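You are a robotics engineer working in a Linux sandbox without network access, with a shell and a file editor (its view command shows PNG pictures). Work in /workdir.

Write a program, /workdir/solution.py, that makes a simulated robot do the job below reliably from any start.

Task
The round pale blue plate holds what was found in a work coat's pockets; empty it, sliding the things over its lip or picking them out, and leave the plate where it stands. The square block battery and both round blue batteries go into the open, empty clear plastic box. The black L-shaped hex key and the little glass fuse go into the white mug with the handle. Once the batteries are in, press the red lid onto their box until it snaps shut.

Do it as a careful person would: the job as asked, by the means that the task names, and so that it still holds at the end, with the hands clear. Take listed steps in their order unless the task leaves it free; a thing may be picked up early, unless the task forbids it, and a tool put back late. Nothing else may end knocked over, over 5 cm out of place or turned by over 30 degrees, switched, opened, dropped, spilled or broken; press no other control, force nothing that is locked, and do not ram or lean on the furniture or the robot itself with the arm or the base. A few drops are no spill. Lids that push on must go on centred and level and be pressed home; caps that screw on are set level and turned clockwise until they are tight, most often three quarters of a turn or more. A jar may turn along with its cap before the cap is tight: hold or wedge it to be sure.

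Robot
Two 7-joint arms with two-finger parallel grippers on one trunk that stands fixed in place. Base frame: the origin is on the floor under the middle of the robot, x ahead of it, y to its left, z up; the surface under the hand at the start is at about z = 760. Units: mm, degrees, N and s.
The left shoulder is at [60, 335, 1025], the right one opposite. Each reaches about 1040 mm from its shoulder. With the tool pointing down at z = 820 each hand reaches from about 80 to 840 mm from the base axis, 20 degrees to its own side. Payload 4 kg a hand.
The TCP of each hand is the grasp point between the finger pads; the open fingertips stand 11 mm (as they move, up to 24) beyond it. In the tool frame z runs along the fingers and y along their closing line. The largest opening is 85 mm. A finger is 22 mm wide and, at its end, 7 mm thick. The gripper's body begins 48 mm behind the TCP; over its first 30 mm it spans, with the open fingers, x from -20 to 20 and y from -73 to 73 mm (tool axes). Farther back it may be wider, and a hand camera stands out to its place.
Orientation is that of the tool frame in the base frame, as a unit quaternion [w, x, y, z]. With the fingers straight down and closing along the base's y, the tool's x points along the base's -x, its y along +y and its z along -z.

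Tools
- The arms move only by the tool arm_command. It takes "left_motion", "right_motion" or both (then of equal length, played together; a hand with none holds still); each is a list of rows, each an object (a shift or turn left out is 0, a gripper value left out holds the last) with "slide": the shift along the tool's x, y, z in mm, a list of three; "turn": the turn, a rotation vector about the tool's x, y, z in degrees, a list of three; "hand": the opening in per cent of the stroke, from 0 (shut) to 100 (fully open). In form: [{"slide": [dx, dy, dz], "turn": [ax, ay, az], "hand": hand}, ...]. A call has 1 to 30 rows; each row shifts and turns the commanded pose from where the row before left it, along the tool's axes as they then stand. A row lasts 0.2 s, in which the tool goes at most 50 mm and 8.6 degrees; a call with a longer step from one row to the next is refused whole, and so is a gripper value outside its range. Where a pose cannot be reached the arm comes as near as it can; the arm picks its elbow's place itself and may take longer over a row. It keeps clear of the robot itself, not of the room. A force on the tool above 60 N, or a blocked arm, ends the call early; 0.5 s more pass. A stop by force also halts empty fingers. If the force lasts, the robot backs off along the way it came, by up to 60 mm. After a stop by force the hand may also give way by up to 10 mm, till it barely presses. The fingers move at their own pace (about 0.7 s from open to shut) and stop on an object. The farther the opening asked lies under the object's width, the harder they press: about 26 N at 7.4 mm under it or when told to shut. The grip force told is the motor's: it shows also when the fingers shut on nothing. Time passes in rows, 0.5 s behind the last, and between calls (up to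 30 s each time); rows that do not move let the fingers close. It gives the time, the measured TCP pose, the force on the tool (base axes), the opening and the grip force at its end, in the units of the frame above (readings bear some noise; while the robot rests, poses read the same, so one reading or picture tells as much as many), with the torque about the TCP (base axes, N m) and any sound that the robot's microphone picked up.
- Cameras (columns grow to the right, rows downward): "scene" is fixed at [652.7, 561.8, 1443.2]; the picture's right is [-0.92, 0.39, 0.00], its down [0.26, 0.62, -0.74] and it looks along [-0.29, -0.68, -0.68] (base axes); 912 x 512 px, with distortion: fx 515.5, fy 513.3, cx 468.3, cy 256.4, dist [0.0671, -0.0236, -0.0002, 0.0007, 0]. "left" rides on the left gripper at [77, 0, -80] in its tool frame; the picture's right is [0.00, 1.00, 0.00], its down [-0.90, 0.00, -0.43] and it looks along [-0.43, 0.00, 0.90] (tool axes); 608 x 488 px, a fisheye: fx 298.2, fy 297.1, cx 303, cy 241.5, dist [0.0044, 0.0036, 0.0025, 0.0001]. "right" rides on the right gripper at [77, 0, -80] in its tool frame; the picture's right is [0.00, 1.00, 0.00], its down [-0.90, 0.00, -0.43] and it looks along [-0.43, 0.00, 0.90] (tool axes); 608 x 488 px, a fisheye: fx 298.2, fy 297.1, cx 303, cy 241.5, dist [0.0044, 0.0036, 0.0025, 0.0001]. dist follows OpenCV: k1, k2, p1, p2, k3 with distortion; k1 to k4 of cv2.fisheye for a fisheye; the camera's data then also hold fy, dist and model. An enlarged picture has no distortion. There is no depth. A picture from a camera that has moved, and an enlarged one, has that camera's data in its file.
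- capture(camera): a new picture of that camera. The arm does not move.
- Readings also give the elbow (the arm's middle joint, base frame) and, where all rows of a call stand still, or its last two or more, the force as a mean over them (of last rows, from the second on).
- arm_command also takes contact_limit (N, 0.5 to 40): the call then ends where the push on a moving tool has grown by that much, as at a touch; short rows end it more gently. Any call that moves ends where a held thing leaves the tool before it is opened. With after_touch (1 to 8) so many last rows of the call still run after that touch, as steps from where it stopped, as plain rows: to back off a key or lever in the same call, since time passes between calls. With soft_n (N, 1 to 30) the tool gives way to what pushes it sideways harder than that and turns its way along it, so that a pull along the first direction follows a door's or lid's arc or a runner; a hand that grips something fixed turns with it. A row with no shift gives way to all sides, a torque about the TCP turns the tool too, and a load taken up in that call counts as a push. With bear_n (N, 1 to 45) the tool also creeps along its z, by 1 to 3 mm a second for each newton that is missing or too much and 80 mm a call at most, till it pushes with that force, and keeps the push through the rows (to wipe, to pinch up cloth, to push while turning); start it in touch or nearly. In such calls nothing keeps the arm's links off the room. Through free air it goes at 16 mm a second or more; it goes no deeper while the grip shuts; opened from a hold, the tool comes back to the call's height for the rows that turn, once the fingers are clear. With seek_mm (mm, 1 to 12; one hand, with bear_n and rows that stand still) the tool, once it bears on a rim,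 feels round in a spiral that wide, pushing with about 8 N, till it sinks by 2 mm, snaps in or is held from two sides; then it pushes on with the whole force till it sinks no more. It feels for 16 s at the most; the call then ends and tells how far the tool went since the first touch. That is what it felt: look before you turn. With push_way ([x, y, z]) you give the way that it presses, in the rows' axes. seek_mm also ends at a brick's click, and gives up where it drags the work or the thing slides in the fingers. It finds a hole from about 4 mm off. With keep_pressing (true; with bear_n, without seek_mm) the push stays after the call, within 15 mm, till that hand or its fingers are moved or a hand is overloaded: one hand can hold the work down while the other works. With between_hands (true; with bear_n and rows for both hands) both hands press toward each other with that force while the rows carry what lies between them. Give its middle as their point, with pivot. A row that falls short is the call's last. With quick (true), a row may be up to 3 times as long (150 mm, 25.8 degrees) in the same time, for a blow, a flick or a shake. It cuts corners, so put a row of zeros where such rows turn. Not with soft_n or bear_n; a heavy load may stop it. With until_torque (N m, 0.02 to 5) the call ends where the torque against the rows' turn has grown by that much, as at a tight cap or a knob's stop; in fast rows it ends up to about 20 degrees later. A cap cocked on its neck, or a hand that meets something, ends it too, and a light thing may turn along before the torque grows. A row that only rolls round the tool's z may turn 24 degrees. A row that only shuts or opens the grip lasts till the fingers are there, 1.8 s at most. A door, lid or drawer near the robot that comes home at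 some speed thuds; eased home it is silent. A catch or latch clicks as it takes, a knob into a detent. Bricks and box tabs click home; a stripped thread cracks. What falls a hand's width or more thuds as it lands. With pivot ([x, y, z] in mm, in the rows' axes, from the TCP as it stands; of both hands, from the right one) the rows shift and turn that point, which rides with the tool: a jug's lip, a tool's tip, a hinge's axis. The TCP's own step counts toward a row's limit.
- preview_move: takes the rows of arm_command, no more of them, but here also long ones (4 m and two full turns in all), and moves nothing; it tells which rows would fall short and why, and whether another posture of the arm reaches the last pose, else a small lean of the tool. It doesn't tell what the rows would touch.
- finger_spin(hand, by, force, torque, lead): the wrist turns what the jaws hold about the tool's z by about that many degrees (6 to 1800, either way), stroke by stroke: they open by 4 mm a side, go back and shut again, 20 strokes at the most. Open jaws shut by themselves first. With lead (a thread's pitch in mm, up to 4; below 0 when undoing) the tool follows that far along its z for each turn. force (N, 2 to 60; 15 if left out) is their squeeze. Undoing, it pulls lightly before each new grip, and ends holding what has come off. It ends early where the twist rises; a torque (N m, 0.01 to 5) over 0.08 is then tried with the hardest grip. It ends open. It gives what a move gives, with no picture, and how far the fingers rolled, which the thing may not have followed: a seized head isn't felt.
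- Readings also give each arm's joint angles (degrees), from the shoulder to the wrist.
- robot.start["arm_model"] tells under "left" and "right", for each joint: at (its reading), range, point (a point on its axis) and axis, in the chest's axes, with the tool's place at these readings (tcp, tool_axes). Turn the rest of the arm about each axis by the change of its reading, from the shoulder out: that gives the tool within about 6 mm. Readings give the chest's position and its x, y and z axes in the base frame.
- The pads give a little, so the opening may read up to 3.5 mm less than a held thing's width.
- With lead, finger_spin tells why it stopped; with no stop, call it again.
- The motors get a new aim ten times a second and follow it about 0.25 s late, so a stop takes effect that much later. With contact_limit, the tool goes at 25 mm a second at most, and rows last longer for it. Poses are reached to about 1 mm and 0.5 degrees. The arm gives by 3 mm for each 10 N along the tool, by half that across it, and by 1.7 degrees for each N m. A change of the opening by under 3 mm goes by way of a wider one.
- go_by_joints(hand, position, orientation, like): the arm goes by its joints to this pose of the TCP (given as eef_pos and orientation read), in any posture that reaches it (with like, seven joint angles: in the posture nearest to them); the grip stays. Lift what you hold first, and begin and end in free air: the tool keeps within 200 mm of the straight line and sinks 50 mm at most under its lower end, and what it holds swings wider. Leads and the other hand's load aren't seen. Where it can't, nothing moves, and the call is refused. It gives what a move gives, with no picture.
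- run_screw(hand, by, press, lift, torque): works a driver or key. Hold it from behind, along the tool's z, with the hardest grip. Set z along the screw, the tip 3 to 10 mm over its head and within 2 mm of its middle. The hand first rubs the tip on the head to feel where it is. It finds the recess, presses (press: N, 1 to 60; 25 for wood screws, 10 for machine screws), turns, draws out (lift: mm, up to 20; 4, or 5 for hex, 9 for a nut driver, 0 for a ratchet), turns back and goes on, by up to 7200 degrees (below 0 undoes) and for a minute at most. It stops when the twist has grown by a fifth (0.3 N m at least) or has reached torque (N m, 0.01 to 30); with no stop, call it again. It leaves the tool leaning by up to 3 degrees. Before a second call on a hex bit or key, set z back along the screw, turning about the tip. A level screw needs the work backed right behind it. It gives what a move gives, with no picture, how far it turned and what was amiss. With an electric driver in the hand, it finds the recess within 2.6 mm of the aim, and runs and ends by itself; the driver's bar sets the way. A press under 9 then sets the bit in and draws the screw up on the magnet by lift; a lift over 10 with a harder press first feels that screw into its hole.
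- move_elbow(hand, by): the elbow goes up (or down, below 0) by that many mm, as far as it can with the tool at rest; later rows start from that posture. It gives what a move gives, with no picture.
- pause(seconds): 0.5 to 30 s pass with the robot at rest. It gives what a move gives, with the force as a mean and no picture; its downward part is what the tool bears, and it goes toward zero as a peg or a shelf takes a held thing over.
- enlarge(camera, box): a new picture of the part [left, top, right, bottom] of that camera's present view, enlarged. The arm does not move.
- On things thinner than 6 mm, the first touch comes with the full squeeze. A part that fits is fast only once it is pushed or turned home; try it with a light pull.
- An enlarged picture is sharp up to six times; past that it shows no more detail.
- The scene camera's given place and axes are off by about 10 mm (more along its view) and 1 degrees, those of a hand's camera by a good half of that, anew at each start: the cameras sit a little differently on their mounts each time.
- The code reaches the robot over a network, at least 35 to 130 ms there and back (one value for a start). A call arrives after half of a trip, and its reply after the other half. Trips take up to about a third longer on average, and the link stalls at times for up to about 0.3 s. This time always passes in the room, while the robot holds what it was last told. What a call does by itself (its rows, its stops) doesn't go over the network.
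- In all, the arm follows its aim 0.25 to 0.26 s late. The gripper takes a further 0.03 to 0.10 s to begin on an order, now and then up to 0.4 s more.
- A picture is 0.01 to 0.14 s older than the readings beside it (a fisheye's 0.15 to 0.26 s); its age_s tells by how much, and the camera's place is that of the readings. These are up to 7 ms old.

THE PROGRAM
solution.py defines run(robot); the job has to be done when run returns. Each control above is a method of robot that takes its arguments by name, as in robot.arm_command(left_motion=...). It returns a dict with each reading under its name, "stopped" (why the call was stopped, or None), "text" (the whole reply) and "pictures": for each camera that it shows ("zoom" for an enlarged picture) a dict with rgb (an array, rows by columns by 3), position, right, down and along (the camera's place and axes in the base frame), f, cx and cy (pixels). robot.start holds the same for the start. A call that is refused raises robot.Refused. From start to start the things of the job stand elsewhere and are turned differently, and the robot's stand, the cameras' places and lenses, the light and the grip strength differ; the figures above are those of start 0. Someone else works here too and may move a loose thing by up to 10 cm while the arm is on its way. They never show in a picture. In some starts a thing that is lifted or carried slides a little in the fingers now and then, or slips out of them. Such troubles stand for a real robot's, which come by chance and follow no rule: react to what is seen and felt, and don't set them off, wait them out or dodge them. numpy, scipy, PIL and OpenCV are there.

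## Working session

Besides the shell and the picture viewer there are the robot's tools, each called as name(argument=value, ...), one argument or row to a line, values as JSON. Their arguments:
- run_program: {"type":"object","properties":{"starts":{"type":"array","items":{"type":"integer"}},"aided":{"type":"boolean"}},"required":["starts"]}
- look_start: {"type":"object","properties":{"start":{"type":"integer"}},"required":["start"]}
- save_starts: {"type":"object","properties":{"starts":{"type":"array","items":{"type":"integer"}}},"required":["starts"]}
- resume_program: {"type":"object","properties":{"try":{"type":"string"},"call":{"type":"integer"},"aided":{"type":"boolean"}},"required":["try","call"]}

Start 0 reads:
time_s: 0.0
left_eef_pos: [427.4, 169.6, 1149.8]
left_orientation: [0.0, 0.0, 1.0, 0.0]
left_wrist_force: [0.1, -0.1, 0.3]
left_torque: [0.02, -0.02, -0.02]
left_width: 85.2
left_gripper_force: 0.0
left_joint angles: [3.0, 13.9, -28.0, 73.1, 6.5, 94.5, 150.3]
left_elbow: [158.1, 331.0, 1435.0]
right_eef_pos: [403.9, -220.0, 1121.9]
right_orientation: [0.0, 0.0, 1.0, 0.0]
right_wrist_force: [-0.9, 0.6, 0.0]
right_torque: [0.0, 0.01, -0.02]
right_width: 85.3
right_gripper_force: 0.1
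right_joint angles: [-38.2, 21.7, -80.8, 84.2, 21.4, 92.0, 138.9]
right_elbow: [169.7, -431.3, 1419.9]
chest position: [0.1, 0.1, 1024.8]
chest axes: [[1.0, -0.0002, 0.0], [0.0002, 1.0, 0.0], [0.0, 0.0, 1.0]]
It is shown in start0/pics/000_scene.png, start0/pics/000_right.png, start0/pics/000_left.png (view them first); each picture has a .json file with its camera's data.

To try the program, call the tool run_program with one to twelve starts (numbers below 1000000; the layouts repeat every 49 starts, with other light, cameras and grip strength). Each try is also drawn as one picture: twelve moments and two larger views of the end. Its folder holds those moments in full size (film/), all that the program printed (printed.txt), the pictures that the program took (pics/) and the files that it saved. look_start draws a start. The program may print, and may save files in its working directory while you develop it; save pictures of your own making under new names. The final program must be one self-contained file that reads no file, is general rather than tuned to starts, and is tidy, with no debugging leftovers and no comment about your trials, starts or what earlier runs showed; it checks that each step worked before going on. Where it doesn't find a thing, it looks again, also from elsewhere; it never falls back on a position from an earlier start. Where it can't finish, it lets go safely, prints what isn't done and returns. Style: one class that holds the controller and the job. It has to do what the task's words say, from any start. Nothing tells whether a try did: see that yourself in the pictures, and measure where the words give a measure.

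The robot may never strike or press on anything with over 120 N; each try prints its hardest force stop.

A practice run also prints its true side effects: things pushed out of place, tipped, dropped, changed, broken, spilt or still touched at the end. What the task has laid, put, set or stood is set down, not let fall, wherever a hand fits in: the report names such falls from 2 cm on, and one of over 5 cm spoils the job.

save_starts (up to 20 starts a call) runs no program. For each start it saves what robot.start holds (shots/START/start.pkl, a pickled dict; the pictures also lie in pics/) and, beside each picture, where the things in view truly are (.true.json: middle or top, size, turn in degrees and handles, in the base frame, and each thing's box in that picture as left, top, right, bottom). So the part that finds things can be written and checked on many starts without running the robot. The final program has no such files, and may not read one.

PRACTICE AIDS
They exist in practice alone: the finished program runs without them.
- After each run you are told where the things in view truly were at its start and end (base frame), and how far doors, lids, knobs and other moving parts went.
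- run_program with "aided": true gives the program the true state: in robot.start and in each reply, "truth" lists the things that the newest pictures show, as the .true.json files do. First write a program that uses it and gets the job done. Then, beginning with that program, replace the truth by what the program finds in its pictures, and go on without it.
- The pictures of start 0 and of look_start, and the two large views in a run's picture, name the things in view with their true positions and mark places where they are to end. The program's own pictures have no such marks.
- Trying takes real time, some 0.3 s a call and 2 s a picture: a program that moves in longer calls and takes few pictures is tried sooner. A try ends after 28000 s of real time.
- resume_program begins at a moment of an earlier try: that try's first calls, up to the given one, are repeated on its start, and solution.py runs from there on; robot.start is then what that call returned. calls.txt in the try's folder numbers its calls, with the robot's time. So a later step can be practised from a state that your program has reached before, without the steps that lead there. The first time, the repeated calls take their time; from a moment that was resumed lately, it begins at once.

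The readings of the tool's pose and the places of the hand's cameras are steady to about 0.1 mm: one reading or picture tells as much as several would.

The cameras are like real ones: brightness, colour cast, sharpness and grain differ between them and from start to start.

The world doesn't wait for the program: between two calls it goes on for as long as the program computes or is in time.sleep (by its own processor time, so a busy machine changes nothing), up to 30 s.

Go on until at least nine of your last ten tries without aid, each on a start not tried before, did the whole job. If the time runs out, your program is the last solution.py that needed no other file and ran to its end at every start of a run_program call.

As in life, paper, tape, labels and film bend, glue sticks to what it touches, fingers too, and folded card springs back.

```bash
cd /workdir; ls -laR . | head -50; cat start0/pics/*.json; nproc; free -g; python3 -c "import numpy, scipy, cv2, PIL; print(numpy.__version__, scipy.__version__, cv2.__version__, PIL.__version__)"; python3 --version
```

```text
.:
total 16
drwxr-xr-x  4 agent agent 4096 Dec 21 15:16 .
drwxr-xr-x 22 root  root  4096 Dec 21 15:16 ..
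drwxr-xr-x  2 agent agent 4096 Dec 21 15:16 pics
drwxr-xr-x  3 agent agent 4096 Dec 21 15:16 start0

./pics:
total 8
drwxr-xr-x 2 agent agent 4096 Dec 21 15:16 .
drwxr-xr-x 4 agent agent 4096 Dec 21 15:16 ..

./start0:
total 12
drwxr-xr-x 3 agent agent 4096 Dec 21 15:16 .
drwxr-xr-x 4 agent agent 4096 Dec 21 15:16 ..
drwxr-xr-x 2 agent agent 4096 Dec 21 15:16 pics

./start0/pics:
total 1500
drwxr-xr-x 2 agent agent   4096 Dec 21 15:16 .
drwxr-xr-x 3 agent agent   4096 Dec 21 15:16 ..
-rw-r--r-- 1 agent agent    267 Jan  1  1970 000_left.json
-rw-r--r-- 1 agent agent 443966 Jan  1  1970 000_left.png
-rw-r--r-- 1 agent agent    269 Jan  1  1970 000_right.json
-rw-r--r-- 1 agent agent 425784 Jan  1  1970 000_right.png
-rw-r--r-- 1 agent agent    275 Jan  1  1970 000_scene.json
-rw-r--r-- 1 agent agent 641721 Jan  1  1970 000_scene.png
{"position": [350.4, 169.2, 1228.9], "right": [-0.001, 1.0, -0.0003], "down": [0.9018, 0.001, 0.4322], "along": [0.4322, 0.0001, -0.9018], "f": 298.2, "cx": 303.0, "cy": 241.5, "fy": 297.1, "dist": [0.0044, 0.0036, 0.0025, 0.0001], "model": "fisheye", "age_s": 0.222}{"position": [327.6, -220.2, 1201.0], "right": [-0.0004, 1.0, 0.0004], "down": [0.9017, 0.0002, 0.4324], "along": [0.4324, 0.0006, -0.9017], "f": 298.2, "cx": 303.0, "cy": 241.5, "fy": 297.1, "dist": [0.0044, 0.0036, 0.0025, 0.0001], "model": "fisheye", "age_s": 0.212}{"position": [652.7, 561.8, 1443.2], "right": [-0.9213, 0.3888, 0.0], "down": [0.2632, 0.6236, -0.7361], "along": [-0.2862, -0.6782, -0.6768], "f": 515.5, "cx": 468.3, "cy": 256.4, "fy": 513.3, "dist": [0.0671, -0.0236, -0.0002, 0.0007, 0], "model": "radial", "age_s": 0.108}2
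               total        used        free      shared  buff/cache   available
Mem:               3           0           3           0           0           3
Swap:              0           0           0
2.3.5 1.16.1 4.12.0 12.3.0
Python 3.13.15
```

View /workdir/start0/pics/000_scene.png

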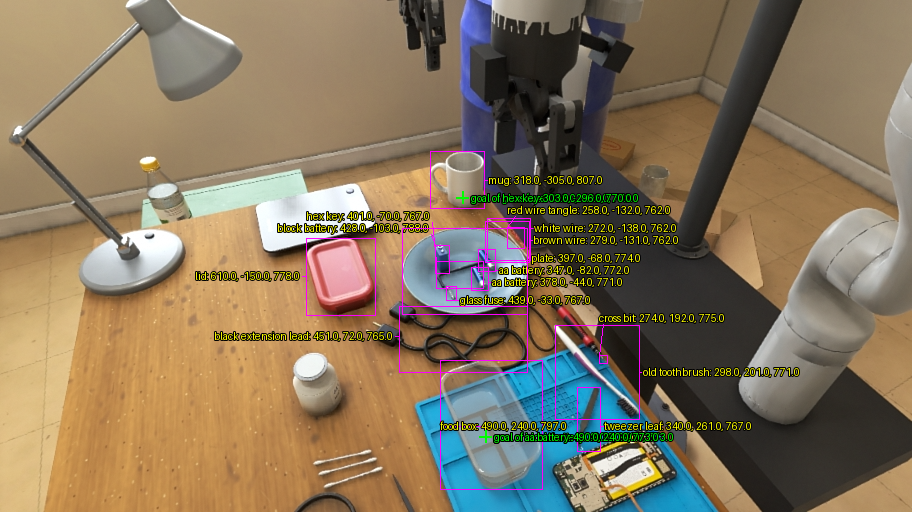

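View /workdir/start0/pics/000_left.png

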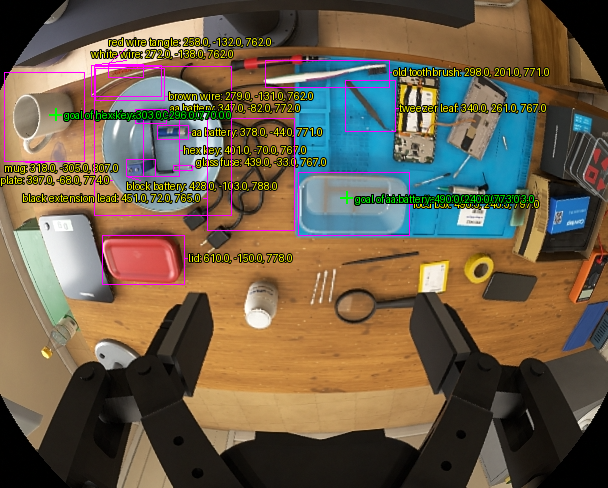

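View /workdir/start0/pics/000_right.png

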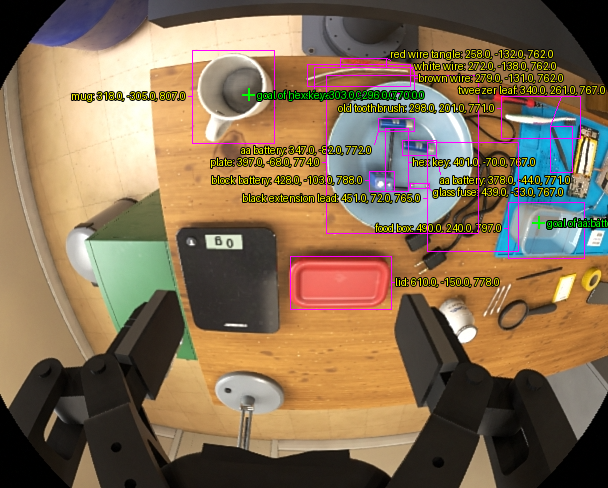

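save_starts(
  starts=[0,1,2,3,4,5,6,7,8,9,10,11,12,13,14,15,16,17,18,19],
)

```text
shots/0: start.pkl, pics/000_scene.true.json, pics/000_right.true.json, pics/000_left.true.json
shots/1: start.pkl, pics/000_scene.true.json, pics/000_right.true.json, pics/000_left.true.json
shots/2: start.pkl, pics/000_scene.true.json, pics/000_right.true.json, pics/000_left.true.json
shots/3: start.pkl, pics/000_scene.true.json, pics/000_right.true.json, pics/000_left.true.json
shots/4: start.pkl, pics/000_scene.true.json, pics/000_right.true.json, pics/000_left.true.json
shots/5: start.pkl, pics/000_scene.true.json, pics/000_right.true.json, pics/000_left.true.json
shots/6: start.pkl, pics/000_scene.true.json, pics/000_right.true.json, pics/000_left.true.json
shots/7: start.pkl, pics/000_scene.true.json, pics/000_right.true.json, pics/000_left.true.json
shots/8: start.pkl, pics/000_scene.true.json, pics/000_right.true.json, pics/000_left.true.json
shots/9: start.pkl, pics/000_scene.true.json, pics/000_right.true.json, pics/000_left.true.json
shots/10: start.pkl, pics/000_scene.true.json, pics/000_right.true.json, pics/000_left.true.json
shots/11: start.pkl, pics/000_scene.true.json, pics/000_right.true.json, pics/000_left.true.json
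shots/12: start.pkl, pics/000_scene.true.json, pics/000_right.true.json, pics/000_left.true.json
shots/13: start.pkl, pics/000_scene.true.json, pics/000_right.true.json, pics/000_left.true.json
shots/14: start.pkl, pics/000_scene.true.json, pics/000_right.true.json, pics/000_left.true.json
shots/15: start.pkl, pics/000_scene.true.json, pics/000_right.true.json, pics/000_left.true.json
shots/16: start.pkl, pics/000_scene.true.json, pics/000_right.true.json, pics/000_left.true.json
shots/17: start.pkl, pics/000_scene.true.json, pics/000_right.true.json, pics/000_left.true.json
shots/18: start.pkl, pics/000_scene.true.json, pics/000_right.true.json, pics/000_left.true.json
shots/19: start.pkl, pics/000_scene.true.json, pics/000_right.true.json, pics/000_left.true.json
```

```bash
cd /workdir; ls -R shots/0; cat shots/0/pics/000_scene.true.json; echo; python3 -c "
import pickle
s=pickle.load(open('shots/0/start.pkl','rb'))
for k,v in s.items():
    if k=='pictures':
        for c,p in v.items(): print(c,{a:(b if a!='rgb' else b.shape) for a,b in p.items()})
    else: print(k,':',v)
"
```

```text
shots/0:
pics
start.pkl

shots/0/pics:
000_left.json
000_left.png
000_left.true.json
000_right.json
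000_right.png
000_right.true.json
000_scene.json
000_scene.png
000_scene.true.json
{"time_s": 0.0, "things": [{"name": "block battery", "centre": [428.0, -103.0, 788.0], "size": [26.0, 18.0, 48.0], "yaw": -90.0, "tilt": 0, "foot_top_z": [764.0, 813.0], "box": [435, 245, 449, 273]}, {"name": "food box", "centre": [490.0, 240.0, 797.0], "size": [162.0, 90.0, 61.0], "yaw": -90.0, "tilt": 0, "foot_top_z": [766.0, 827.0], "box": [440, 360, 542, 489]}, {"name": "aa battery", "centre": [378.0, -44.0, 771.0], "size": [50.0, 14.0, 15.0], "yaw": -94.0, "tilt": 13, "foot_top_z": [763.0, 780.0], "box": [471, 267, 488, 290]}, {"name": "aa battery", "centre": [347.0, -82.0, 772.0], "size": [50.0, 14.0, 15.0], "yaw": -88.0, "tilt": 1, "foot_top_z": [764.0, 779.0], "box": [478, 249, 495, 271]}, {"name": "glass fuse", "centre": [439.0, -33.0, 767.0], "size": [32.0, 6.0, 6.0], "yaw": -90.0, "tilt": 30, "foot_top_z": [763.0, 771.0], "box": [446, 286, 456, 300]}, {"name": "mug", "centre": [318.0, -305.0, 807.0], "size": [116.0, 78.0, 95.0], "yaw": -30.0, "tilt": 0, "foot_top_z": [760.0, 855.0], "handles": [[365.0, -332.0, 815.0]], "box": [430, 151, 484, 208]}, {"name": "hex key", "centre": [401.0, -70.0, 767.0], "size": [95.0, 36.0, 5.0], "yaw": 0.0, "tilt": 0, "foot_top_z": [764.0, 769.0], "handles": [[391.0, -85.0, 767.0]], "box": [436, 261, 483, 288]}, {"name": "plate", "centre": [397.0, -68.0, 774.0], "size": [227.0, 224.0, 28.0], "yaw": -90.0, "tilt": 0, "foot_top_z": [759.0, 789.0], "box": [402, 228, 527, 314]}, {"name": "brown wire", "centre": [279.0, -131.0, 762.0], "corners": [[296.0, -200.0, 762.0], [270.0, -60.0, 762.0], [270.0, -60.0, 762.0], [296.0, -200.0, 762.0]], "top_z": 762.0, "box": [485, 221, 529, 262]}, {"name": "white wire", "centre": [272.0, -138.0, 762.0], "corners":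 [[288.0, -210.0, 762.0], [265.0, -65.0, 762.0], [265.0, -65.0, 762.0], [288.0, -210.0, 762.0]], "top_z": 762.0, "box": [487, 218, 530, 260]}, {"name": "black extension lead", "centre": [451.0, 72.0, 765.0], "corners": [[518.0, 89.0, 765.0], [383.0, 142.0, 764.0], [377.0, 23.0, 763.0], [521.0, -5.0, 768.0]], "top_z": 771.0, "box": [399, 306, 527, 372]}, {"name": "red wire tangle", "centre": [258.0, -132.0, 762.0], "size": [68.0, 8.0, 5.0], "yaw": -89.0, "tilt": 0, "foot_top_z": [760.0, 765.0], "box": [507, 227, 524, 248]}, {"name": "old toothbrush", "centre": [298.0, 201.0, 771.0], "size": [185.0, 20.0, 12.0], "yaw": -79.0, "tilt": 2, "foot_top_z": [762.0, 780.0], "box": [555, 325, 639, 419]}, {"name": "tweezer leaf", "centre": [340.0, 261.0, 767.0], "moves": "turns", "axis": [0.66, -0.76, 0.0], "pivot": [309.0, 234.0, 764.0], "now": 3.2, "shut_open": [3.0, 0.0], "box": [577, 387, 600, 451]}, {"name": "lid", "centre": [610.0, -150.0, 778.0], "size": [170.0, 98.0, 17.0], "yaw": -90.0, "tilt": 0, "foot_top_z": [770.0, 787.0], "box": [306, 238, 375, 315]}, {"name": "cross bit", "centre": [274.0, 192.0, 775.0], "size": [4.0, 4.0, 28.0], "yaw": 10.0, "tilt": 87, "foot_top_z": [772.0, 779.0], "box": [599, 355, 607, 363]}]}
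stopped : None
text : time_s: 0.0
left_eef_pos: [427.4, 169.6, 1149.8]
left_orientation: [0.0, 0.0, 1.0, 0.0]
left_wrist_force: [0.1, -0.1, 0.3]
left_torque: [0.02, -0.02, -0.02]
left_width: 85.2
left_gripper_force: 0.0
left_joint angles: [3.0, 13.9, -28.0, 73.1, 6.5, 94.5, 150.3]
left_elbow: [158.1, 331.0, 1435.0]
right_eef_pos: [403.9, -220.0, 1121.9]
right_orientation: [0.0, 0.0, 1.0, 0.0]
right_wrist_force: [-0.9, 0.6, 0.0]
right_torque: [0.0, 0.01, -0.02]
right_width: 85.3
right_gripper_force: 0.1
right_joint angles: [-38.2, 21.7, -80.8, 84.2, 21.4, 92.0, 138.9]
right_elbow: [169.7, -431.3, 1419.9]
chest position: [0.1, 0.1, 1024.8]
chest axes: [[1.0, -0.0002, 0.0], [0.0002, 1.0, 0.0], [0.0, 0.0, 1.0]]
time_s : 0.0
left_eef_pos : [427.4, 169.6, 1149.8]
left_orientation : [0.0, 0.0, 1.0, 0.0]
left_wrist_force : [0.1, -0.1, 0.3]
left_torque : [0.02, -0.02, -0.02]
left_width : 85.2
left_gripper_force : 0.0
left_joint angles : [3.0, 13.9, -28.0, 73.1, 6.5, 94.5, 150.3]
left_elbow : [158.1, 331.0, 1435.0]
right_eef_pos : [403.9, -220.0, 1121.9]
right_orientation : [0.0, 0.0, 1.0, 0.0]
right_wrist_force : [-0.9, 0.6, 0.0]
right_torque : [0.0, 0.01, -0.02]
right_width : 85.3
right_gripper_force : 0.1
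right_joint angles : [-38.2, 21.7, -80.8, 84.2, 21.4, 92.0, 138.9]
right_elbow : [169.7, -431.3, 1419.9]
chest position : [0.1, 0.1, 1024.8]
chest axes : [[1.0, -0.0002, 0.0], [0.0002, 1.0, 0.0], [0.0, 0.0, 1.0]]
scene {'position': array([ 652.7,  561.8, 1443.2]), 'right': array([-0.9213,  0.3888,  0.    ]), 'down': array([ 0.2632,  0.6236, -0.7361]), 'along': array([-0.2862, -0.6782, -0.6768]), 'f': 515.5, 'cx': 468.3, 'cy': 256.4, 'fy': 513.3, 'dist': array([ 0.0671, -0.0236, -0.0002,  0.0007,  0.    ]), 'model': 'radial', 'age_s': 0.108, 'rgb': (512, 912, 3)}
right {'position': array([ 327.6, -220.2, 1201. ]), 'right': array([-4.e-04,  1.e+00,  4.e-04]), 'down': array([9.017e-01, 2.000e-04, 4.324e-01]), 'along': array([ 4.324e-01,  6.000e-04, -9.017e-01]), 'f': 298.2, 'cx': 303.0, 'cy': 241.5, 'fy': 297.1, 'dist': array([0.0044, 0.0036, 0.0025, 0.0001]), 'model': 'fisheye', 'age_s': 0.212, 'rgb': (488, 608, 3)}
left {'position': array([ 350.4,  169.2, 1228.9]), 'right': array([-1.e-03,  1.e+00, -3.e-04]), 'down': array([0.9018, 0.001 , 0.4322]), 'along': array([ 4.322e-01,  1.000e-04, -9.018e-01]), 'f': 298.2, 'cx': 303.0, 'cy': 241.5, 'fy': 297.1, 'dist': array([0.0044, 0.0036, 0.0025, 0.0001]), 'model': 'fisheye', 'age_s': 0.222, 'rgb': (488, 608, 3)}
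arm_model : {'left': {'at': [3.02, 13.94, -27.95, 73.1, 6.51, 94.51, 150.26], 'range': [[-175.0, 175.0], [-126.0, 126.0], [-175.0, 175.0], [2.0, 145.0], [-175.0, 175.0], [-117.0, 117.0], [-175.0, 175.0]], 'point': [[60.0, 330.0, -128.4], [60.3, 335.4, 0.0], [111.2, 339.1, 204.2], [158.6, 330.9, 409.1], [335.8, 222.3, 426.2], [427.4, 169.8, 434.5], [427.4, 169.6, 267.0]], 'axis': [[0.0, 0.0, -1.0], [0.0527, 0.9986, 0.0], [0.2406, -0.0127, 0.9706], [0.5008, 0.8582, -0.1129], [0.8655, -0.4947, 0.0785], [0.4963, 0.8682, 0.0001], [0.0, 0.0001, -1.0]], 'slides': [False, False, False, False, False, False, False], 'tcp': [427.4, 169.6, 125.0], 'tool_axes': [[-1.0, 0.0002, 0.0], [0.0002, 1.0, 0.0001], [0.0, 0.0001, -1.0]]}, 'right': {'at': [-38.23, 21.71, -80.77, 84.18, 21.42, 91.96, 138.91], 'range': [[-175.0, 175.0], [-126.0, 126.0], [-175.0, 175.0], [2.0, 145.0], [-175.0, 175.0], [-117.0, 117.0], [-175.0, 175.0]], 'point': [[60.0, -330.0, -128.4], [56.7, -334.2, 0.0], [113.9, -387.4, 195.5], [171.0, -431.1, 393.2], [324.1, -289.9, 402.9], [403.8, -220.2, 406.6], [403.8, -220.0, 239.2]], 'axis': [[0.0, 0.0, 1.0], [0.6189, 0.7855, 0.0], [-0.2905, 0.2289, -0.9291], [-0.6211, 0.6935, 0.3651], [-0.7536, -0.6564, -0.0352], [-0.6568, 0.7541, 0.0001], [-0.0007, -0.0007, 1.0]], 'slides': [False, False, False, False, False, False, False], 'tcp': [404.0, -219.9, 97.1], 'tool_axes': [[-1.0, 0.0006, -0.0007], [0.0006, 1.0, 0.0007], [0.0007, 0.0007, -1.0]]}}
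```

save_starts(
  starts=[20,21,22,23,24,25,26,27,28,29,30,31,32,33,34,35,36,37,38],
)

```text
shots/20: start.pkl, pics/000_scene.true.json, pics/000_right.true.json, pics/000_left.true.json
shots/21: start.pkl, pics/000_scene.true.json, pics/000_right.true.json, pics/000_left.true.json
shots/22: start.pkl, pics/000_scene.true.json, pics/000_right.true.json, pics/000_left.true.json
shots/23: start.pkl, pics/000_scene.true.json, pics/000_right.true.json, pics/000_left.true.json
shots/24: start.pkl, pics/000_scene.true.json, pics/000_right.true.json, pics/000_left.true.json
shots/25: start.pkl, pics/000_scene.true.json, pics/000_right.true.json, pics/000_left.true.json
shots/26: start.pkl, pics/000_scene.true.json, pics/000_right.true.json, pics/000_left.true.json
shots/27: start.pkl, pics/000_scene.true.json, pics/000_right.true.json, pics/000_left.true.json
shots/28: start.pkl, pics/000_scene.true.json, pics/000_right.true.json, pics/000_left.true.json
shots/29: start.pkl, pics/000_scene.true.json, pics/000_right.true.json, pics/000_left.true.json
shots/30: start.pkl, pics/000_scene.true.json, pics/000_right.true.json, pics/000_left.true.json
shots/31: start.pkl, pics/000_scene.true.json, pics/000_right.true.json, pics/000_left.true.json
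shots/32: start.pkl, pics/000_scene.true.json, pics/000_right.true.json, pics/000_left.true.json
shots/33: start.pkl, pics/000_scene.true.json, pics/000_right.true.json, pics/000_left.true.json
shots/34: start.pkl, pics/000_scene.true.json, pics/000_right.true.json, pics/000_left.true.json
shots/35: start.pkl, pics/000_scene.true.json, pics/000_right.true.json, pics/000_left.true.json
shots/36: start.pkl, pics/000_scene.true.json, pics/000_right.true.json, pics/000_left.true.json
shots/37: start.pkl, pics/000_scene.true.json, pics/000_right.true.json, pics/000_left.true.json
shots/38: start.pkl, pics/000_scene.true.json, pics/000_right.true.json, pics/000_left.true.json
```

```bash
cd /workdir; mkdir -p dev view; cat > dev/mont.py <<'E'
import pickle,sys,numpy as np,cv2
def load(s): return pickle.load(open(f'/workdir/shots/{s}/start.pkl','rb'))
if __name__=='__main__':
    cam=sys.argv[1]; ss=[int(a) for a in sys.argv[3:]]
    ims=[]
    for s in ss:
        im=load(s)['pictures'][cam]['rgb'][:,:,::-1].copy()
        cv2.putText(im,str(s),(10,30),0,1,(0,255,0),2); ims.append(im)
    n=2 if cam=='scene' else 3
    while len(ims)%n: ims.append(ims[0]*0)
    cv2.imwrite(sys.argv[2],np.vstack([np.hstack(ims[i:i+n]) for i in range(0,len(ims),n)]))
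E
python3 dev/mont.py scene view/m1.png 1 2 3 4 5 6
python3 dev/mont.py scene view/m2.png 7 8 9 10 11 12
python3 - <<'E'
import json,pickle
import numpy as np
for s in range(39):
    st=pickle.load(open(f'shots/{s}/start.pkl','rb'))
    T={}
    for c in ['scene','left','right']:
        for t in json.load(open(f'shots/{s}/pics/000_{c}.true.json'))['things']:
            T[(t['name'],tuple(t.get('centre',[])))]=t
    print('---',s,'L',st['left_eef_pos'],'R',st['right_eef_pos'],'cam',st['pictures']['scene']['position'], 'chest',st['chest position'])
    for n in ['plate','food box','lid','mug','block battery','aa battery','hex key','glass fuse']:
        for k,t in T.items():
            if k[0]==n: print('   ',n,t['centre'],t['size'],t['yaw'],t['tilt'],t['foot_top_z'])
    if s>5: break
E
```

```text
--- 0 L [427.4, 169.6, 1149.8] R [403.9, -220.0, 1121.9] cam [ 652.7  561.8 1443.2] chest [0.1, 0.1, 1024.8]
    plate [397.0, -68.0, 774.0] [227.0, 224.0, 28.0] -90.0 0 [759.0, 789.0]
    food box [490.0, 240.0, 797.0] [162.0, 90.0, 61.0] -90.0 0 [766.0, 827.0]
    lid [610.0, -150.0, 778.0] [170.0, 98.0, 17.0] -90.0 0 [770.0, 787.0]
    mug [318.0, -305.0, 807.0] [116.0, 78.0, 95.0] -30.0 0 [760.0, 855.0]
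    block battery [428.0, -103.0, 788.0] [26.0, 18.0, 48.0] -90.0 0 [764.0, 813.0]
    aa battery [378.0, -44.0, 771.0] [50.0, 14.0, 15.0] -94.0 13 [763.0, 780.0]
    aa battery [347.0, -82.0, 772.0] [50.0, 14.0, 15.0] -88.0 1 [764.0, 779.0]
    hex key [401.0, -70.0, 767.0] [95.0, 36.0, 5.0] 0.0 0 [764.0, 769.0]
    glass fuse [439.0, -33.0, 767.0] [32.0, 6.0, 6.0] -90.0 30 [763.0, 771.0]
--- 1 L [464.0, 282.8, 1103.0] R [440.1, -133.1, 1072.9] cam [ 871.3  339.7 1420.3] chest [0.1, 0.3, 1024.8]
    plate [347.0, -18.0, 774.0] [227.0, 224.0, 28.0] -90.0 0 [759.0, 789.0]
    food box [440.0, 290.0, 797.0] [162.0, 90.0, 61.0] -90.0 0 [766.0, 827.0]
    lid [560.0, -100.0, 778.0] [170.0, 98.0, 17.0] -90.0 0 [770.0, 787.0]
    mug [261.0, -233.0, 807.0] [116.0, 78.0, 95.0] 27.0 0 [760.0, 855.0]
    block battery [379.0, -53.0, 788.0] [26.0, 18.0, 48.0] -90.0 0 [764.0, 813.0]
    aa battery [328.0, 6.0, 771.0] [50.0, 14.0, 15.0] -94.0 13 [763.0, 780.0]
    aa battery [297.0, -32.0, 772.0] [50.0, 14.0, 15.0] -88.0 1 [764.0, 779.0]
    hex key [351.0, -20.0, 767.0] [95.0, 36.0, 5.0] 0.0 0 [764.0, 769.0]
    glass fuse [389.0, 17.0, 767.0] [32.0, 6.0, 6.0] -90.0 30 [763.0, 771.0]
--- 2 L [484.3, 246.2, 1073.6] R [439.8, -133.7, 1083.2] cam [1014.   238.9 1415.6] chest [0.0, 0.0, 1024.7]
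    plate [397.0, -18.0, 774.0] [227.0, 224.0, 28.0] -90.0 0 [759.0, 789.0]
    food box [490.0, 290.0, 797.0] [162.0, 90.0, 61.0] -90.0 0 [766.0, 827.0]
    lid [610.0, -100.0, 778.0] [170.0, 98.0, 17.0] -90.0 0 [770.0, 787.0]
    mug [441.0, -323.0, 807.0] [116.0, 78.0, 95.0] 81.0 0 [760.0, 855.0]
    block battery [429.0, -53.0, 788.0] [26.0, 18.0, 48.0] -90.0 0 [764.0, 813.0]
    aa battery [378.0, 6.0, 771.0] [50.0, 14.0, 15.0] -94.0 13 [763.0, 780.0]
    aa battery [347.0, -32.0, 772.0] [50.0, 14.0, 15.0] -88.0 1 [764.0, 779.0]
    hex key [401.0, -20.0, 767.0] [95.0, 36.0, 5.0] 0.0 0 [764.0, 769.0]
    glass fuse [439.0, 17.0, 767.0] [32.0, 6.0, 6.0] -90.0 30 [763.0, 771.0]
--- 3 L [392.6, 239.3, 1137.4] R [435.4, -147.4, 1102.2] cam [ 781.2 -113.5 1628. ] chest [0.1, -0.1, 1024.8]
    plate [347.0, -18.0, 774.0] [227.0, 224.0, 28.0] -90.0 0 [759.0, 789.0]
    food box [440.0, 290.0, 797.0] [162.0, 90.0, 61.0] -90.0 0 [766.0, 827.0]
    lid [560.0, -100.0, 778.0] [170.0, 98.0, 17.0] -90.0 0 [770.0, 787.0]
    mug [254.0, -290.0, 807.0] [116.0, 78.0, 95.0] 112.0 0 [760.0, 855.0]
    block battery [379.0, -53.0, 788.0] [26.0, 18.0, 48.0] -90.0 0 [764.0, 813.0]
    aa battery [328.0, 6.0, 771.0] [50.0, 14.0, 15.0] -94.0 13 [763.0, 780.0]
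    aa battery [297.0, -32.0, 772.0] [50.0, 14.0, 15.0] -88.0 1 [764.0, 779.0]
    hex key [351.0, -20.0, 767.0] [95.0, 36.0, 5.0] 0.0 0 [764.0, 769.0]
    glass fuse [389.0, 17.0, 767.0] [32.0, 6.0, 6.0] -90.0 30 [763.0, 771.0]
--- 4 L [384.6, 252.0, 1115.9] R [453.8, -74.6, 1121.8] cam [ 806.6  677.8 1374.4] chest [0.1, 0.2, 1024.7]
    plate [497.0, 32.0, 774.0] [227.0, 224.0, 28.0] -90.0 0 [759.0, 789.0]
    food box [590.0, 340.0, 797.0] [162.0, 90.0, 61.0] -90.0 0 [766.0, 827.0]
    mug [405.0, -309.0, 807.0] [116.0, 78.0, 95.0] 91.0 0 [760.0, 855.0]
    block battery [529.0, -3.0, 788.0] [26.0, 18.0, 48.0] -90.0 0 [764.0, 813.0]
    aa battery [478.0, 56.0, 771.0] [50.0, 14.0, 15.0] -94.0 13 [763.0, 780.0]
    aa battery [447.0, 18.0, 772.0] [50.0, 14.0, 15.0] -88.0 1 [764.0, 779.0]
    hex key [501.0, 30.0, 767.0] [95.0, 36.0, 5.0] 0.0 0 [764.0, 769.0]
    glass fuse [539.0, 67.0, 767.0] [32.0, 6.0, 6.0] -90.0 30 [763.0, 771.0]
--- 5 L [342.8, 155.0, 1170.3] R [446.6, -108.1, 1126.9] cam [ 605.7  654.5 1406.5] chest [-0.1, 0.1, 1024.7]
    plate [347.0, -18.0, 774.0] [227.0, 224.0, 28.0] -90.0 0 [759.0, 789.0]
    food box [440.0, 290.0, 797.0] [162.0, 90.0, 61.0] -90.0 0 [766.0, 827.0]
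    lid [560.0, -100.0, 778.0] [170.0, 98.0, 17.0] -90.0 0 [770.0, 787.0]
    mug [339.0, -288.0, 807.0] [116.0, 78.0, 95.0] 142.0 0 [760.0, 855.0]
    block battery [379.0, -53.0, 788.0] [26.0, 18.0, 48.0] -90.0 0 [764.0, 813.0]
    aa battery [328.0, 6.0, 771.0] [50.0, 14.0, 15.0] -94.0 13 [763.0, 780.0]
    aa battery [297.0, -32.0, 772.0] [50.0, 14.0, 15.0] -88.0 1 [764.0, 779.0]
    hex key [351.0, -20.0, 767.0] [95.0, 36.0, 5.0] 0.0 0 [764.0, 769.0]
    glass fuse [389.0, 17.0, 767.0] [32.0, 6.0, 6.0] -90.0 30 [763.0, 771.0]
--- 6 L [343.2, 153.5, 1172.7] R [429.9, -163.2, 1111.0] cam [ 597.7  422.3 1631.4] chest [-0.2, -0.0, 1024.9]
    plate [347.0, -18.0, 774.0] [227.0, 224.0, 28.0] -90.0 0 [759.0, 789.0]
    food box [440.0, 290.0, 797.0] [162.0, 90.0, 61.0] -90.0 0 [766.0, 827.0]
    lid [560.0, -100.0, 778.0] [170.0, 98.0, 17.0] -90.0 0 [770.0, 787.0]
    mug [361.0, -274.0, 807.0] [116.0, 78.0, 95.0] 33.0 0 [760.0, 855.0]
    block battery [379.0, -53.0, 788.0] [26.0, 18.0, 48.0] -90.0 0 [764.0, 813.0]
    aa battery [328.0, 6.0, 771.0] [50.0, 14.0, 15.0] -94.0 13 [763.0, 780.0]
    aa battery [297.0, -32.0, 772.0] [50.0, 14.0, 15.0] -88.0 1 [764.0, 779.0]
    hex key [351.0, -20.0, 767.0] [95.0, 36.0, 5.0] 0.0 0 [764.0, 769.0]
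    glass fuse [389.0, 17.0, 767.0] [32.0, 6.0, 6.0] -90.0 30 [763.0, 771.0]
```

View /workdir/view/m1.png

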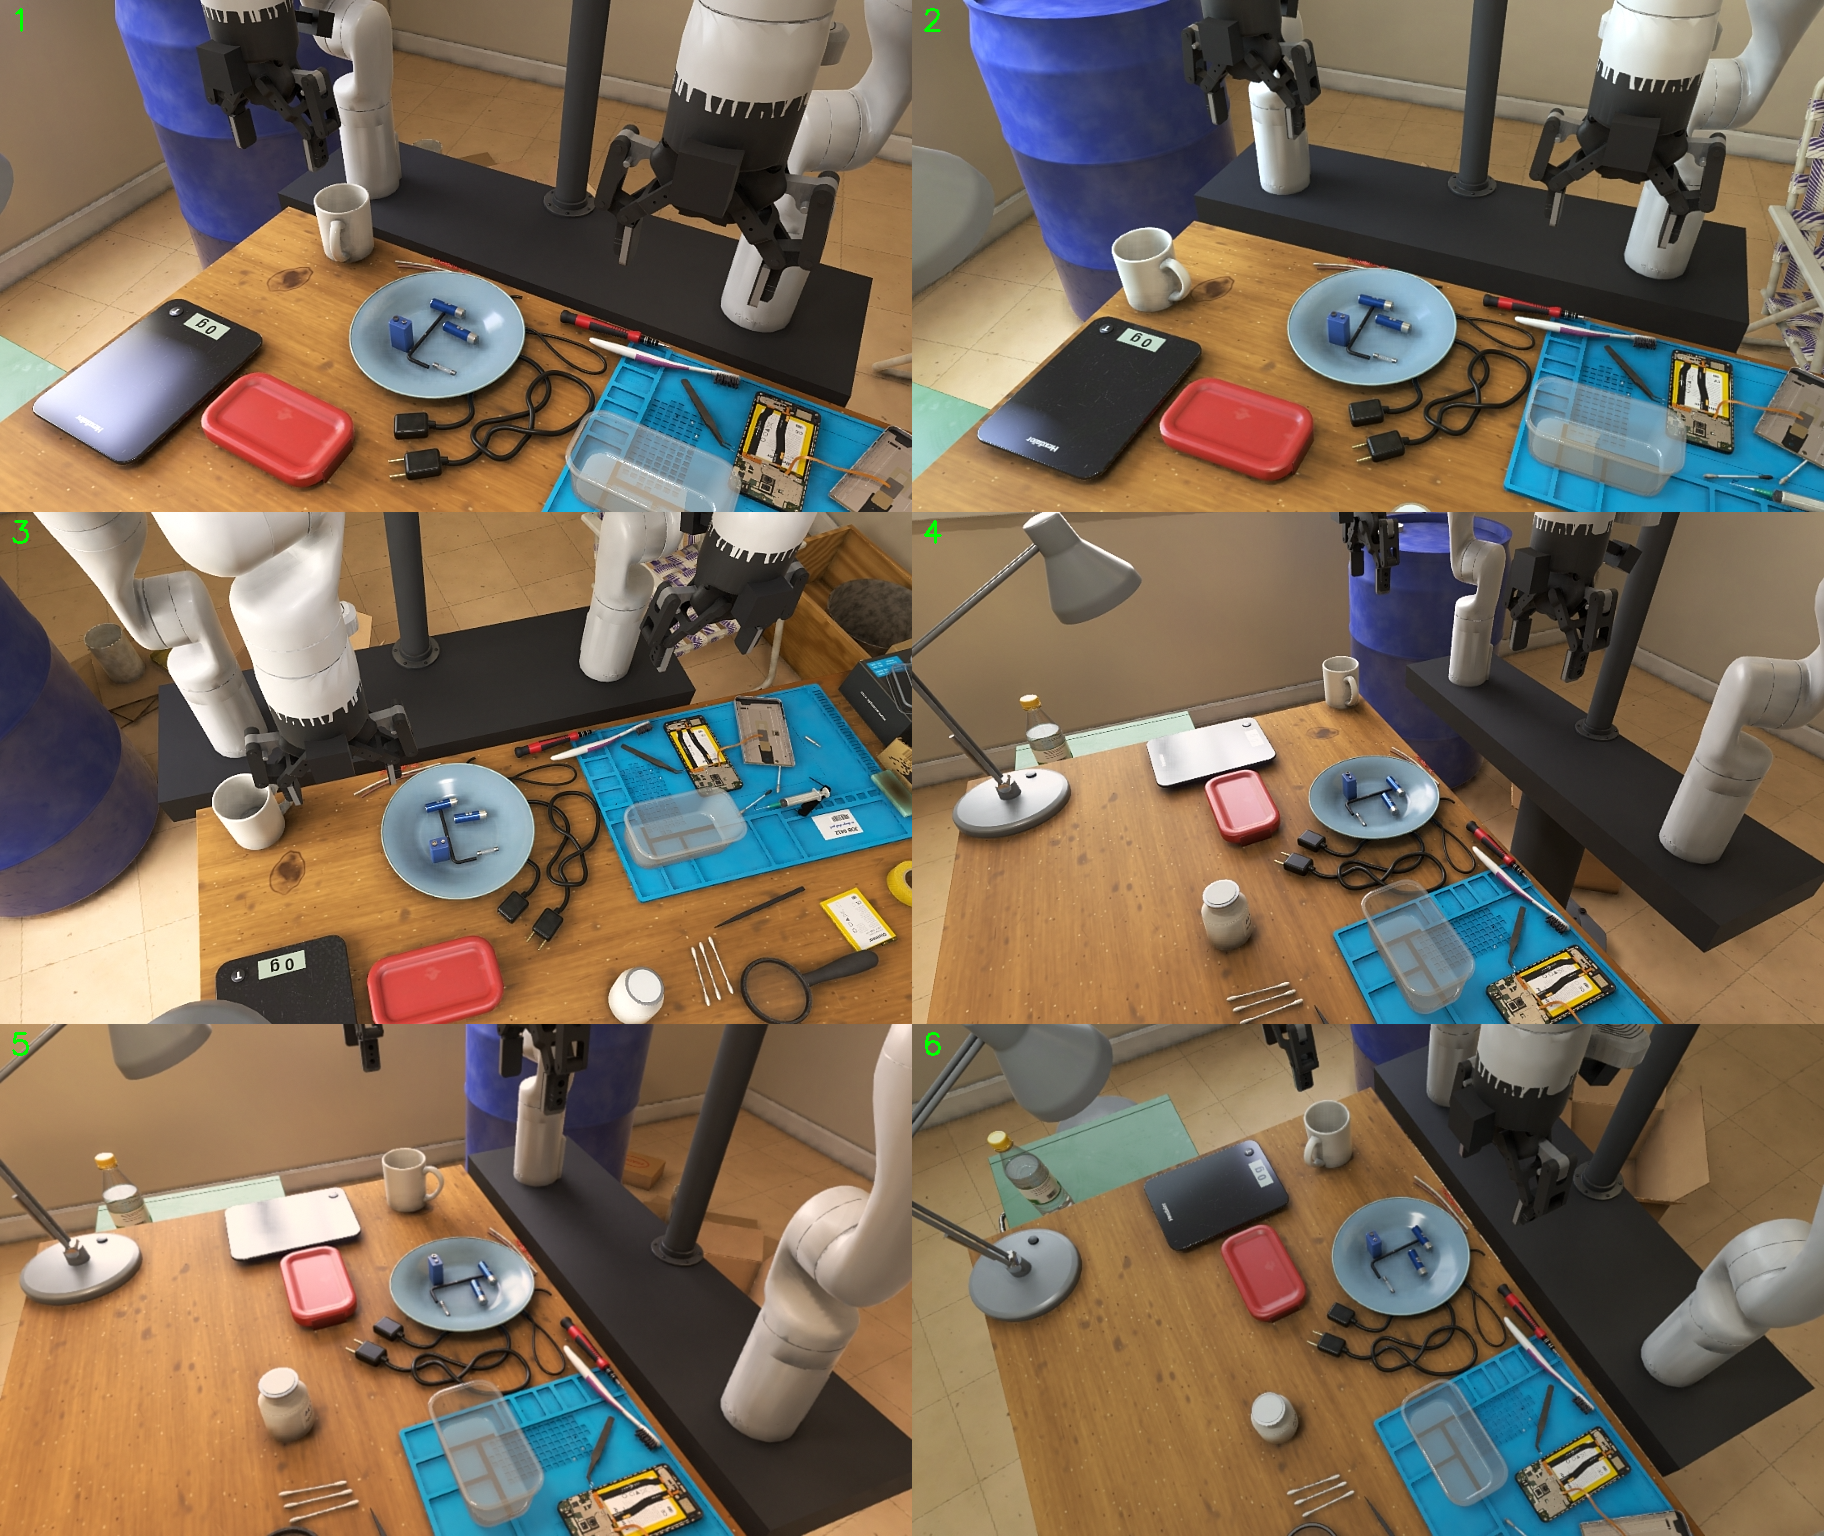

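View /workdir/view/m2.png

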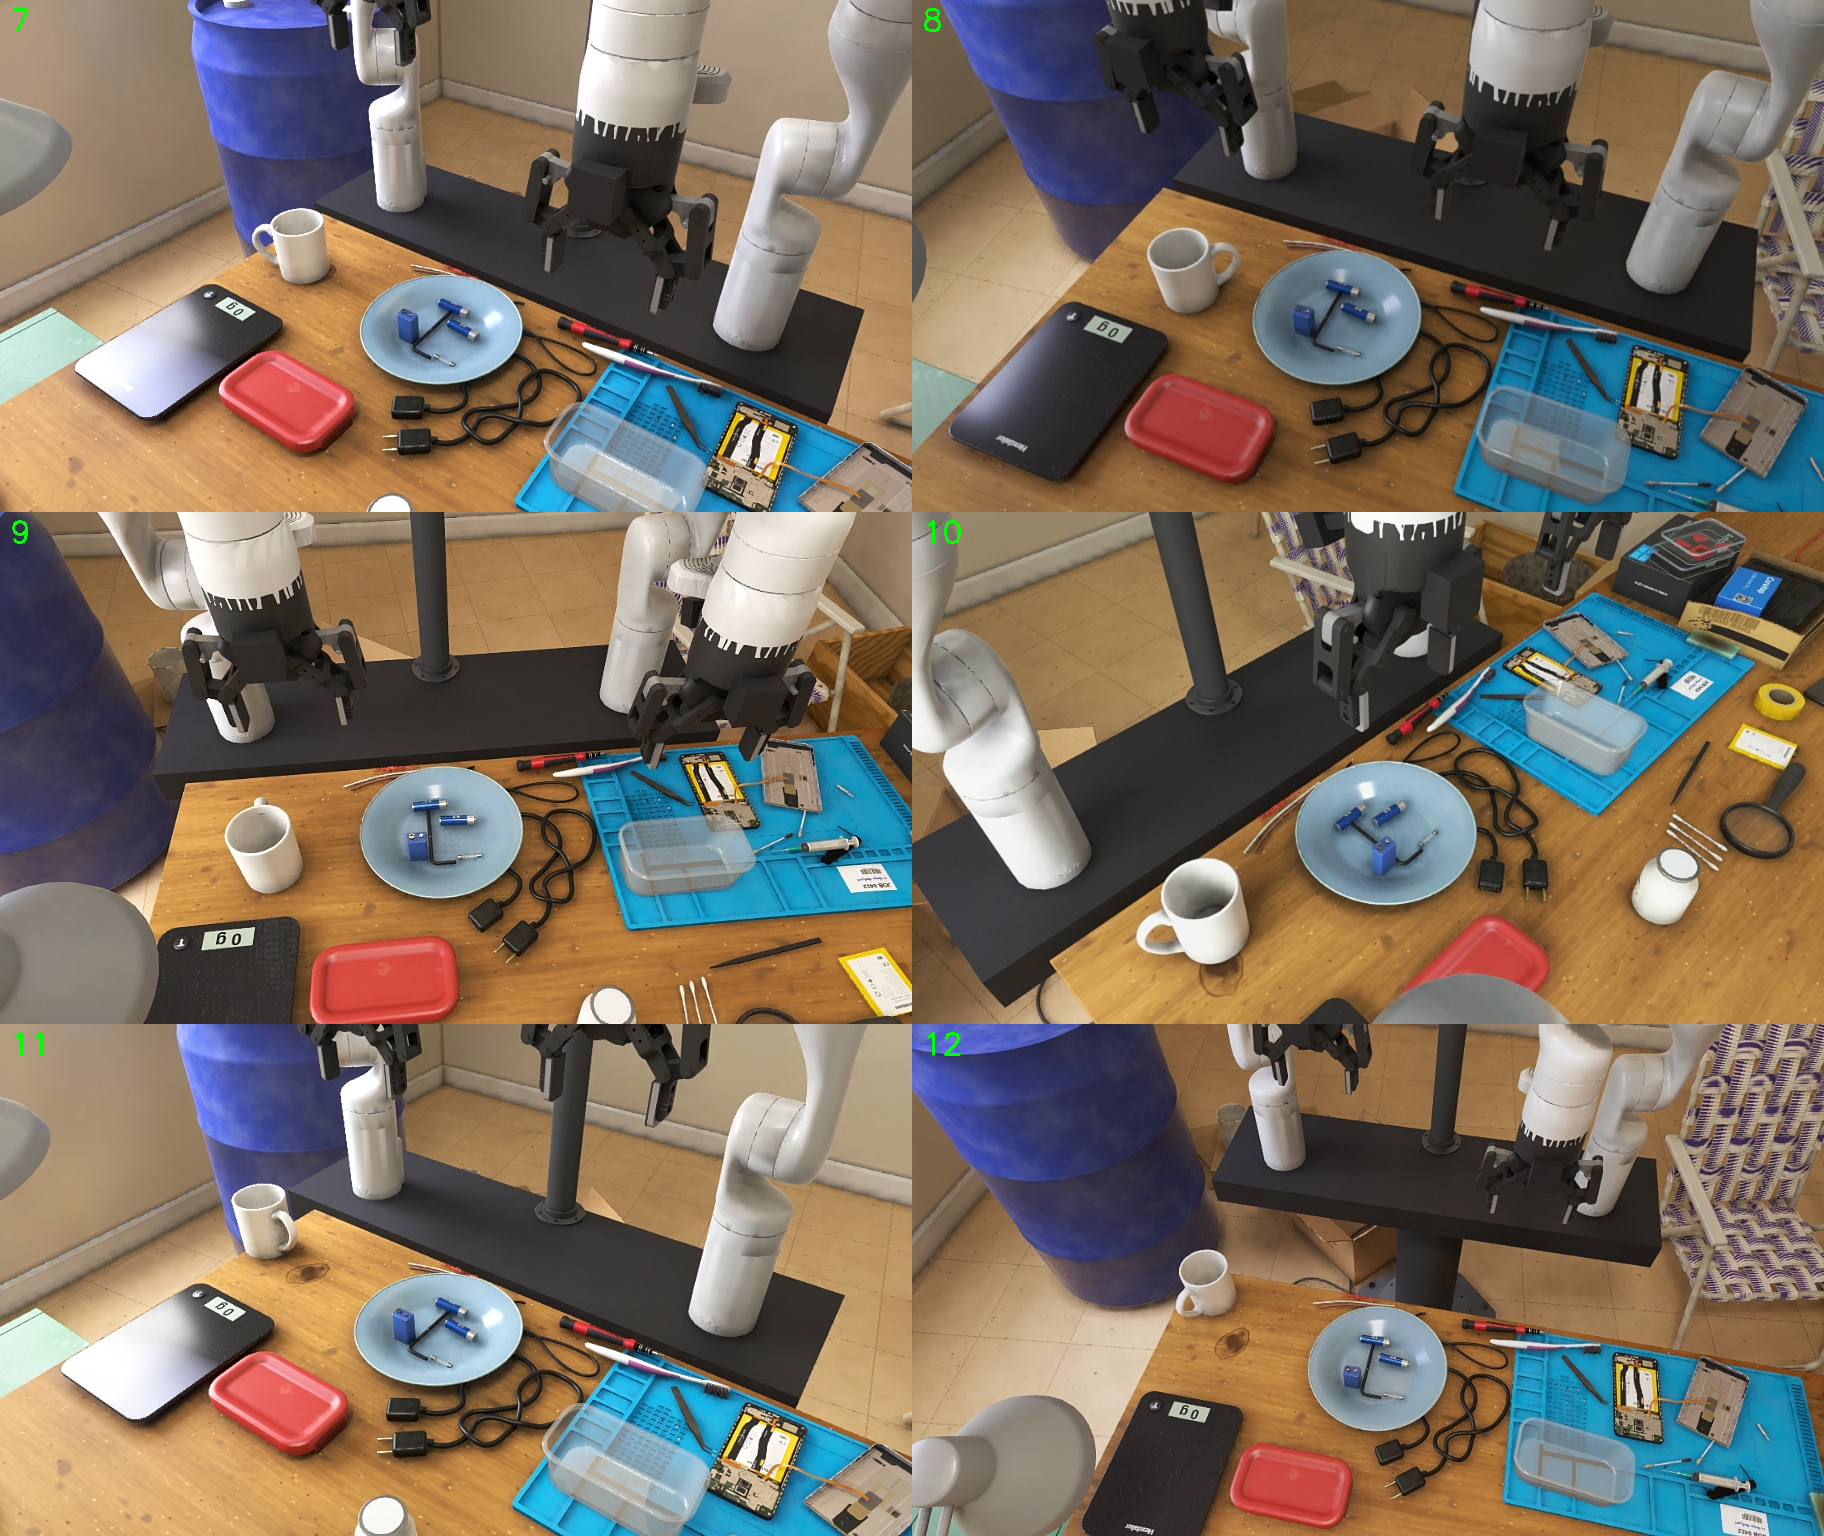

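```bash
cd /workdir; python3 - <<'E'
import json,pickle
import numpy as np
names=set()
for s in range(39):
    st=pickle.load(open(f'shots/{s}/start.pkl','rb'))
    T={}
    for c in ['scene','left','right']:
        for t in json.load(open(f'shots/{s}/pics/000_{c}.true.json'))['things']:
            T[(t['name'],tuple(t.get('centre',[])))]=t; names.add(t['name'])
    g=lambda n:[t for k,t in T.items() if k[0]==n]
    p=np.array(g('plate')[0]['centre'])
    o=f"{s:2d} P{p[:2].astype(int).tolist()} "
    for n in ['food box','lid','mug','block battery','aa battery','hex key','glass fuse']:
        for t in sorted(g(n),key=lambda t:t['centre'][0]-p[0]): 
            o+=f"{n[:2]}{(np.array(t['centre'])-p)[:2].astype(int).tolist()}{int(t['yaw'])} ".replace(', ',',')
    print(o)
print(names)
for s in [0,1,3,4,12]:
  for c in ['scene','left','right']:
    print(s,c,[t['name'] for t in json.load(open(f'shots/{s}/pics/000_{c}.true.json'))['things']])
E
```

```text
 0 P[397, -68] fo[93,308]-90 li[213,-82]-90 mu[-79,-237]-30 bl[31,-35]-90 aa[-50,-14]-88 aa[-19,24]-94 he[4,-2]0 gl[42,35]-90 
 1 P[347, -18] fo[93,308]-90 li[213,-82]-90 mu[-86,-215]27 bl[32,-35]-90 aa[-50,-14]-88 aa[-19,24]-94 he[4,-2]0 gl[42,35]-90 
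 2 P[397, -18] fo[93,308]-90 li[213,-82]-90 mu[44,-305]81 bl[32,-35]-90 aa[-50,-14]-88 aa[-19,24]-94 he[4,-2]0 gl[42,35]-90 
 3 P[347, -18] fo[93,308]-90 li[213,-82]-90 mu[-93,-272]112 bl[32,-35]-90 aa[-50,-14]-88 aa[-19,24]-94 he[4,-2]0 gl[42,35]-90 
 4 P[497, 32] fo[93,308]-90 mu[-92,-341]91 bl[32,-35]-90 aa[-50,-14]-88 aa[-19,24]-94 he[4,-2]0 gl[42,35]-90 
 5 P[347, -18] fo[93,308]-90 li[213,-82]-90 mu[-8,-270]142 bl[32,-35]-90 aa[-50,-14]-88 aa[-19,24]-94 he[4,-2]0 gl[42,35]-90 
 6 P[347, -18] fo[93,308]-90 li[213,-82]-90 mu[14,-256]33 bl[32,-35]-90 aa[-50,-14]-88 aa[-19,24]-94 he[4,-2]0 gl[42,35]-90 Traceback (most recent call last):
  File "<stdin>", line 11, in <module>
IndexError: list index out of range
```

```bash
cd /workdir; python3 dev/mont.py right view/m1.png 1 2 3 4 5 6 7 8 9; python3 dev/mont.py left view/m2.png 1 2 3 4 5 6 7 8 9
```

```text
(no output)
```

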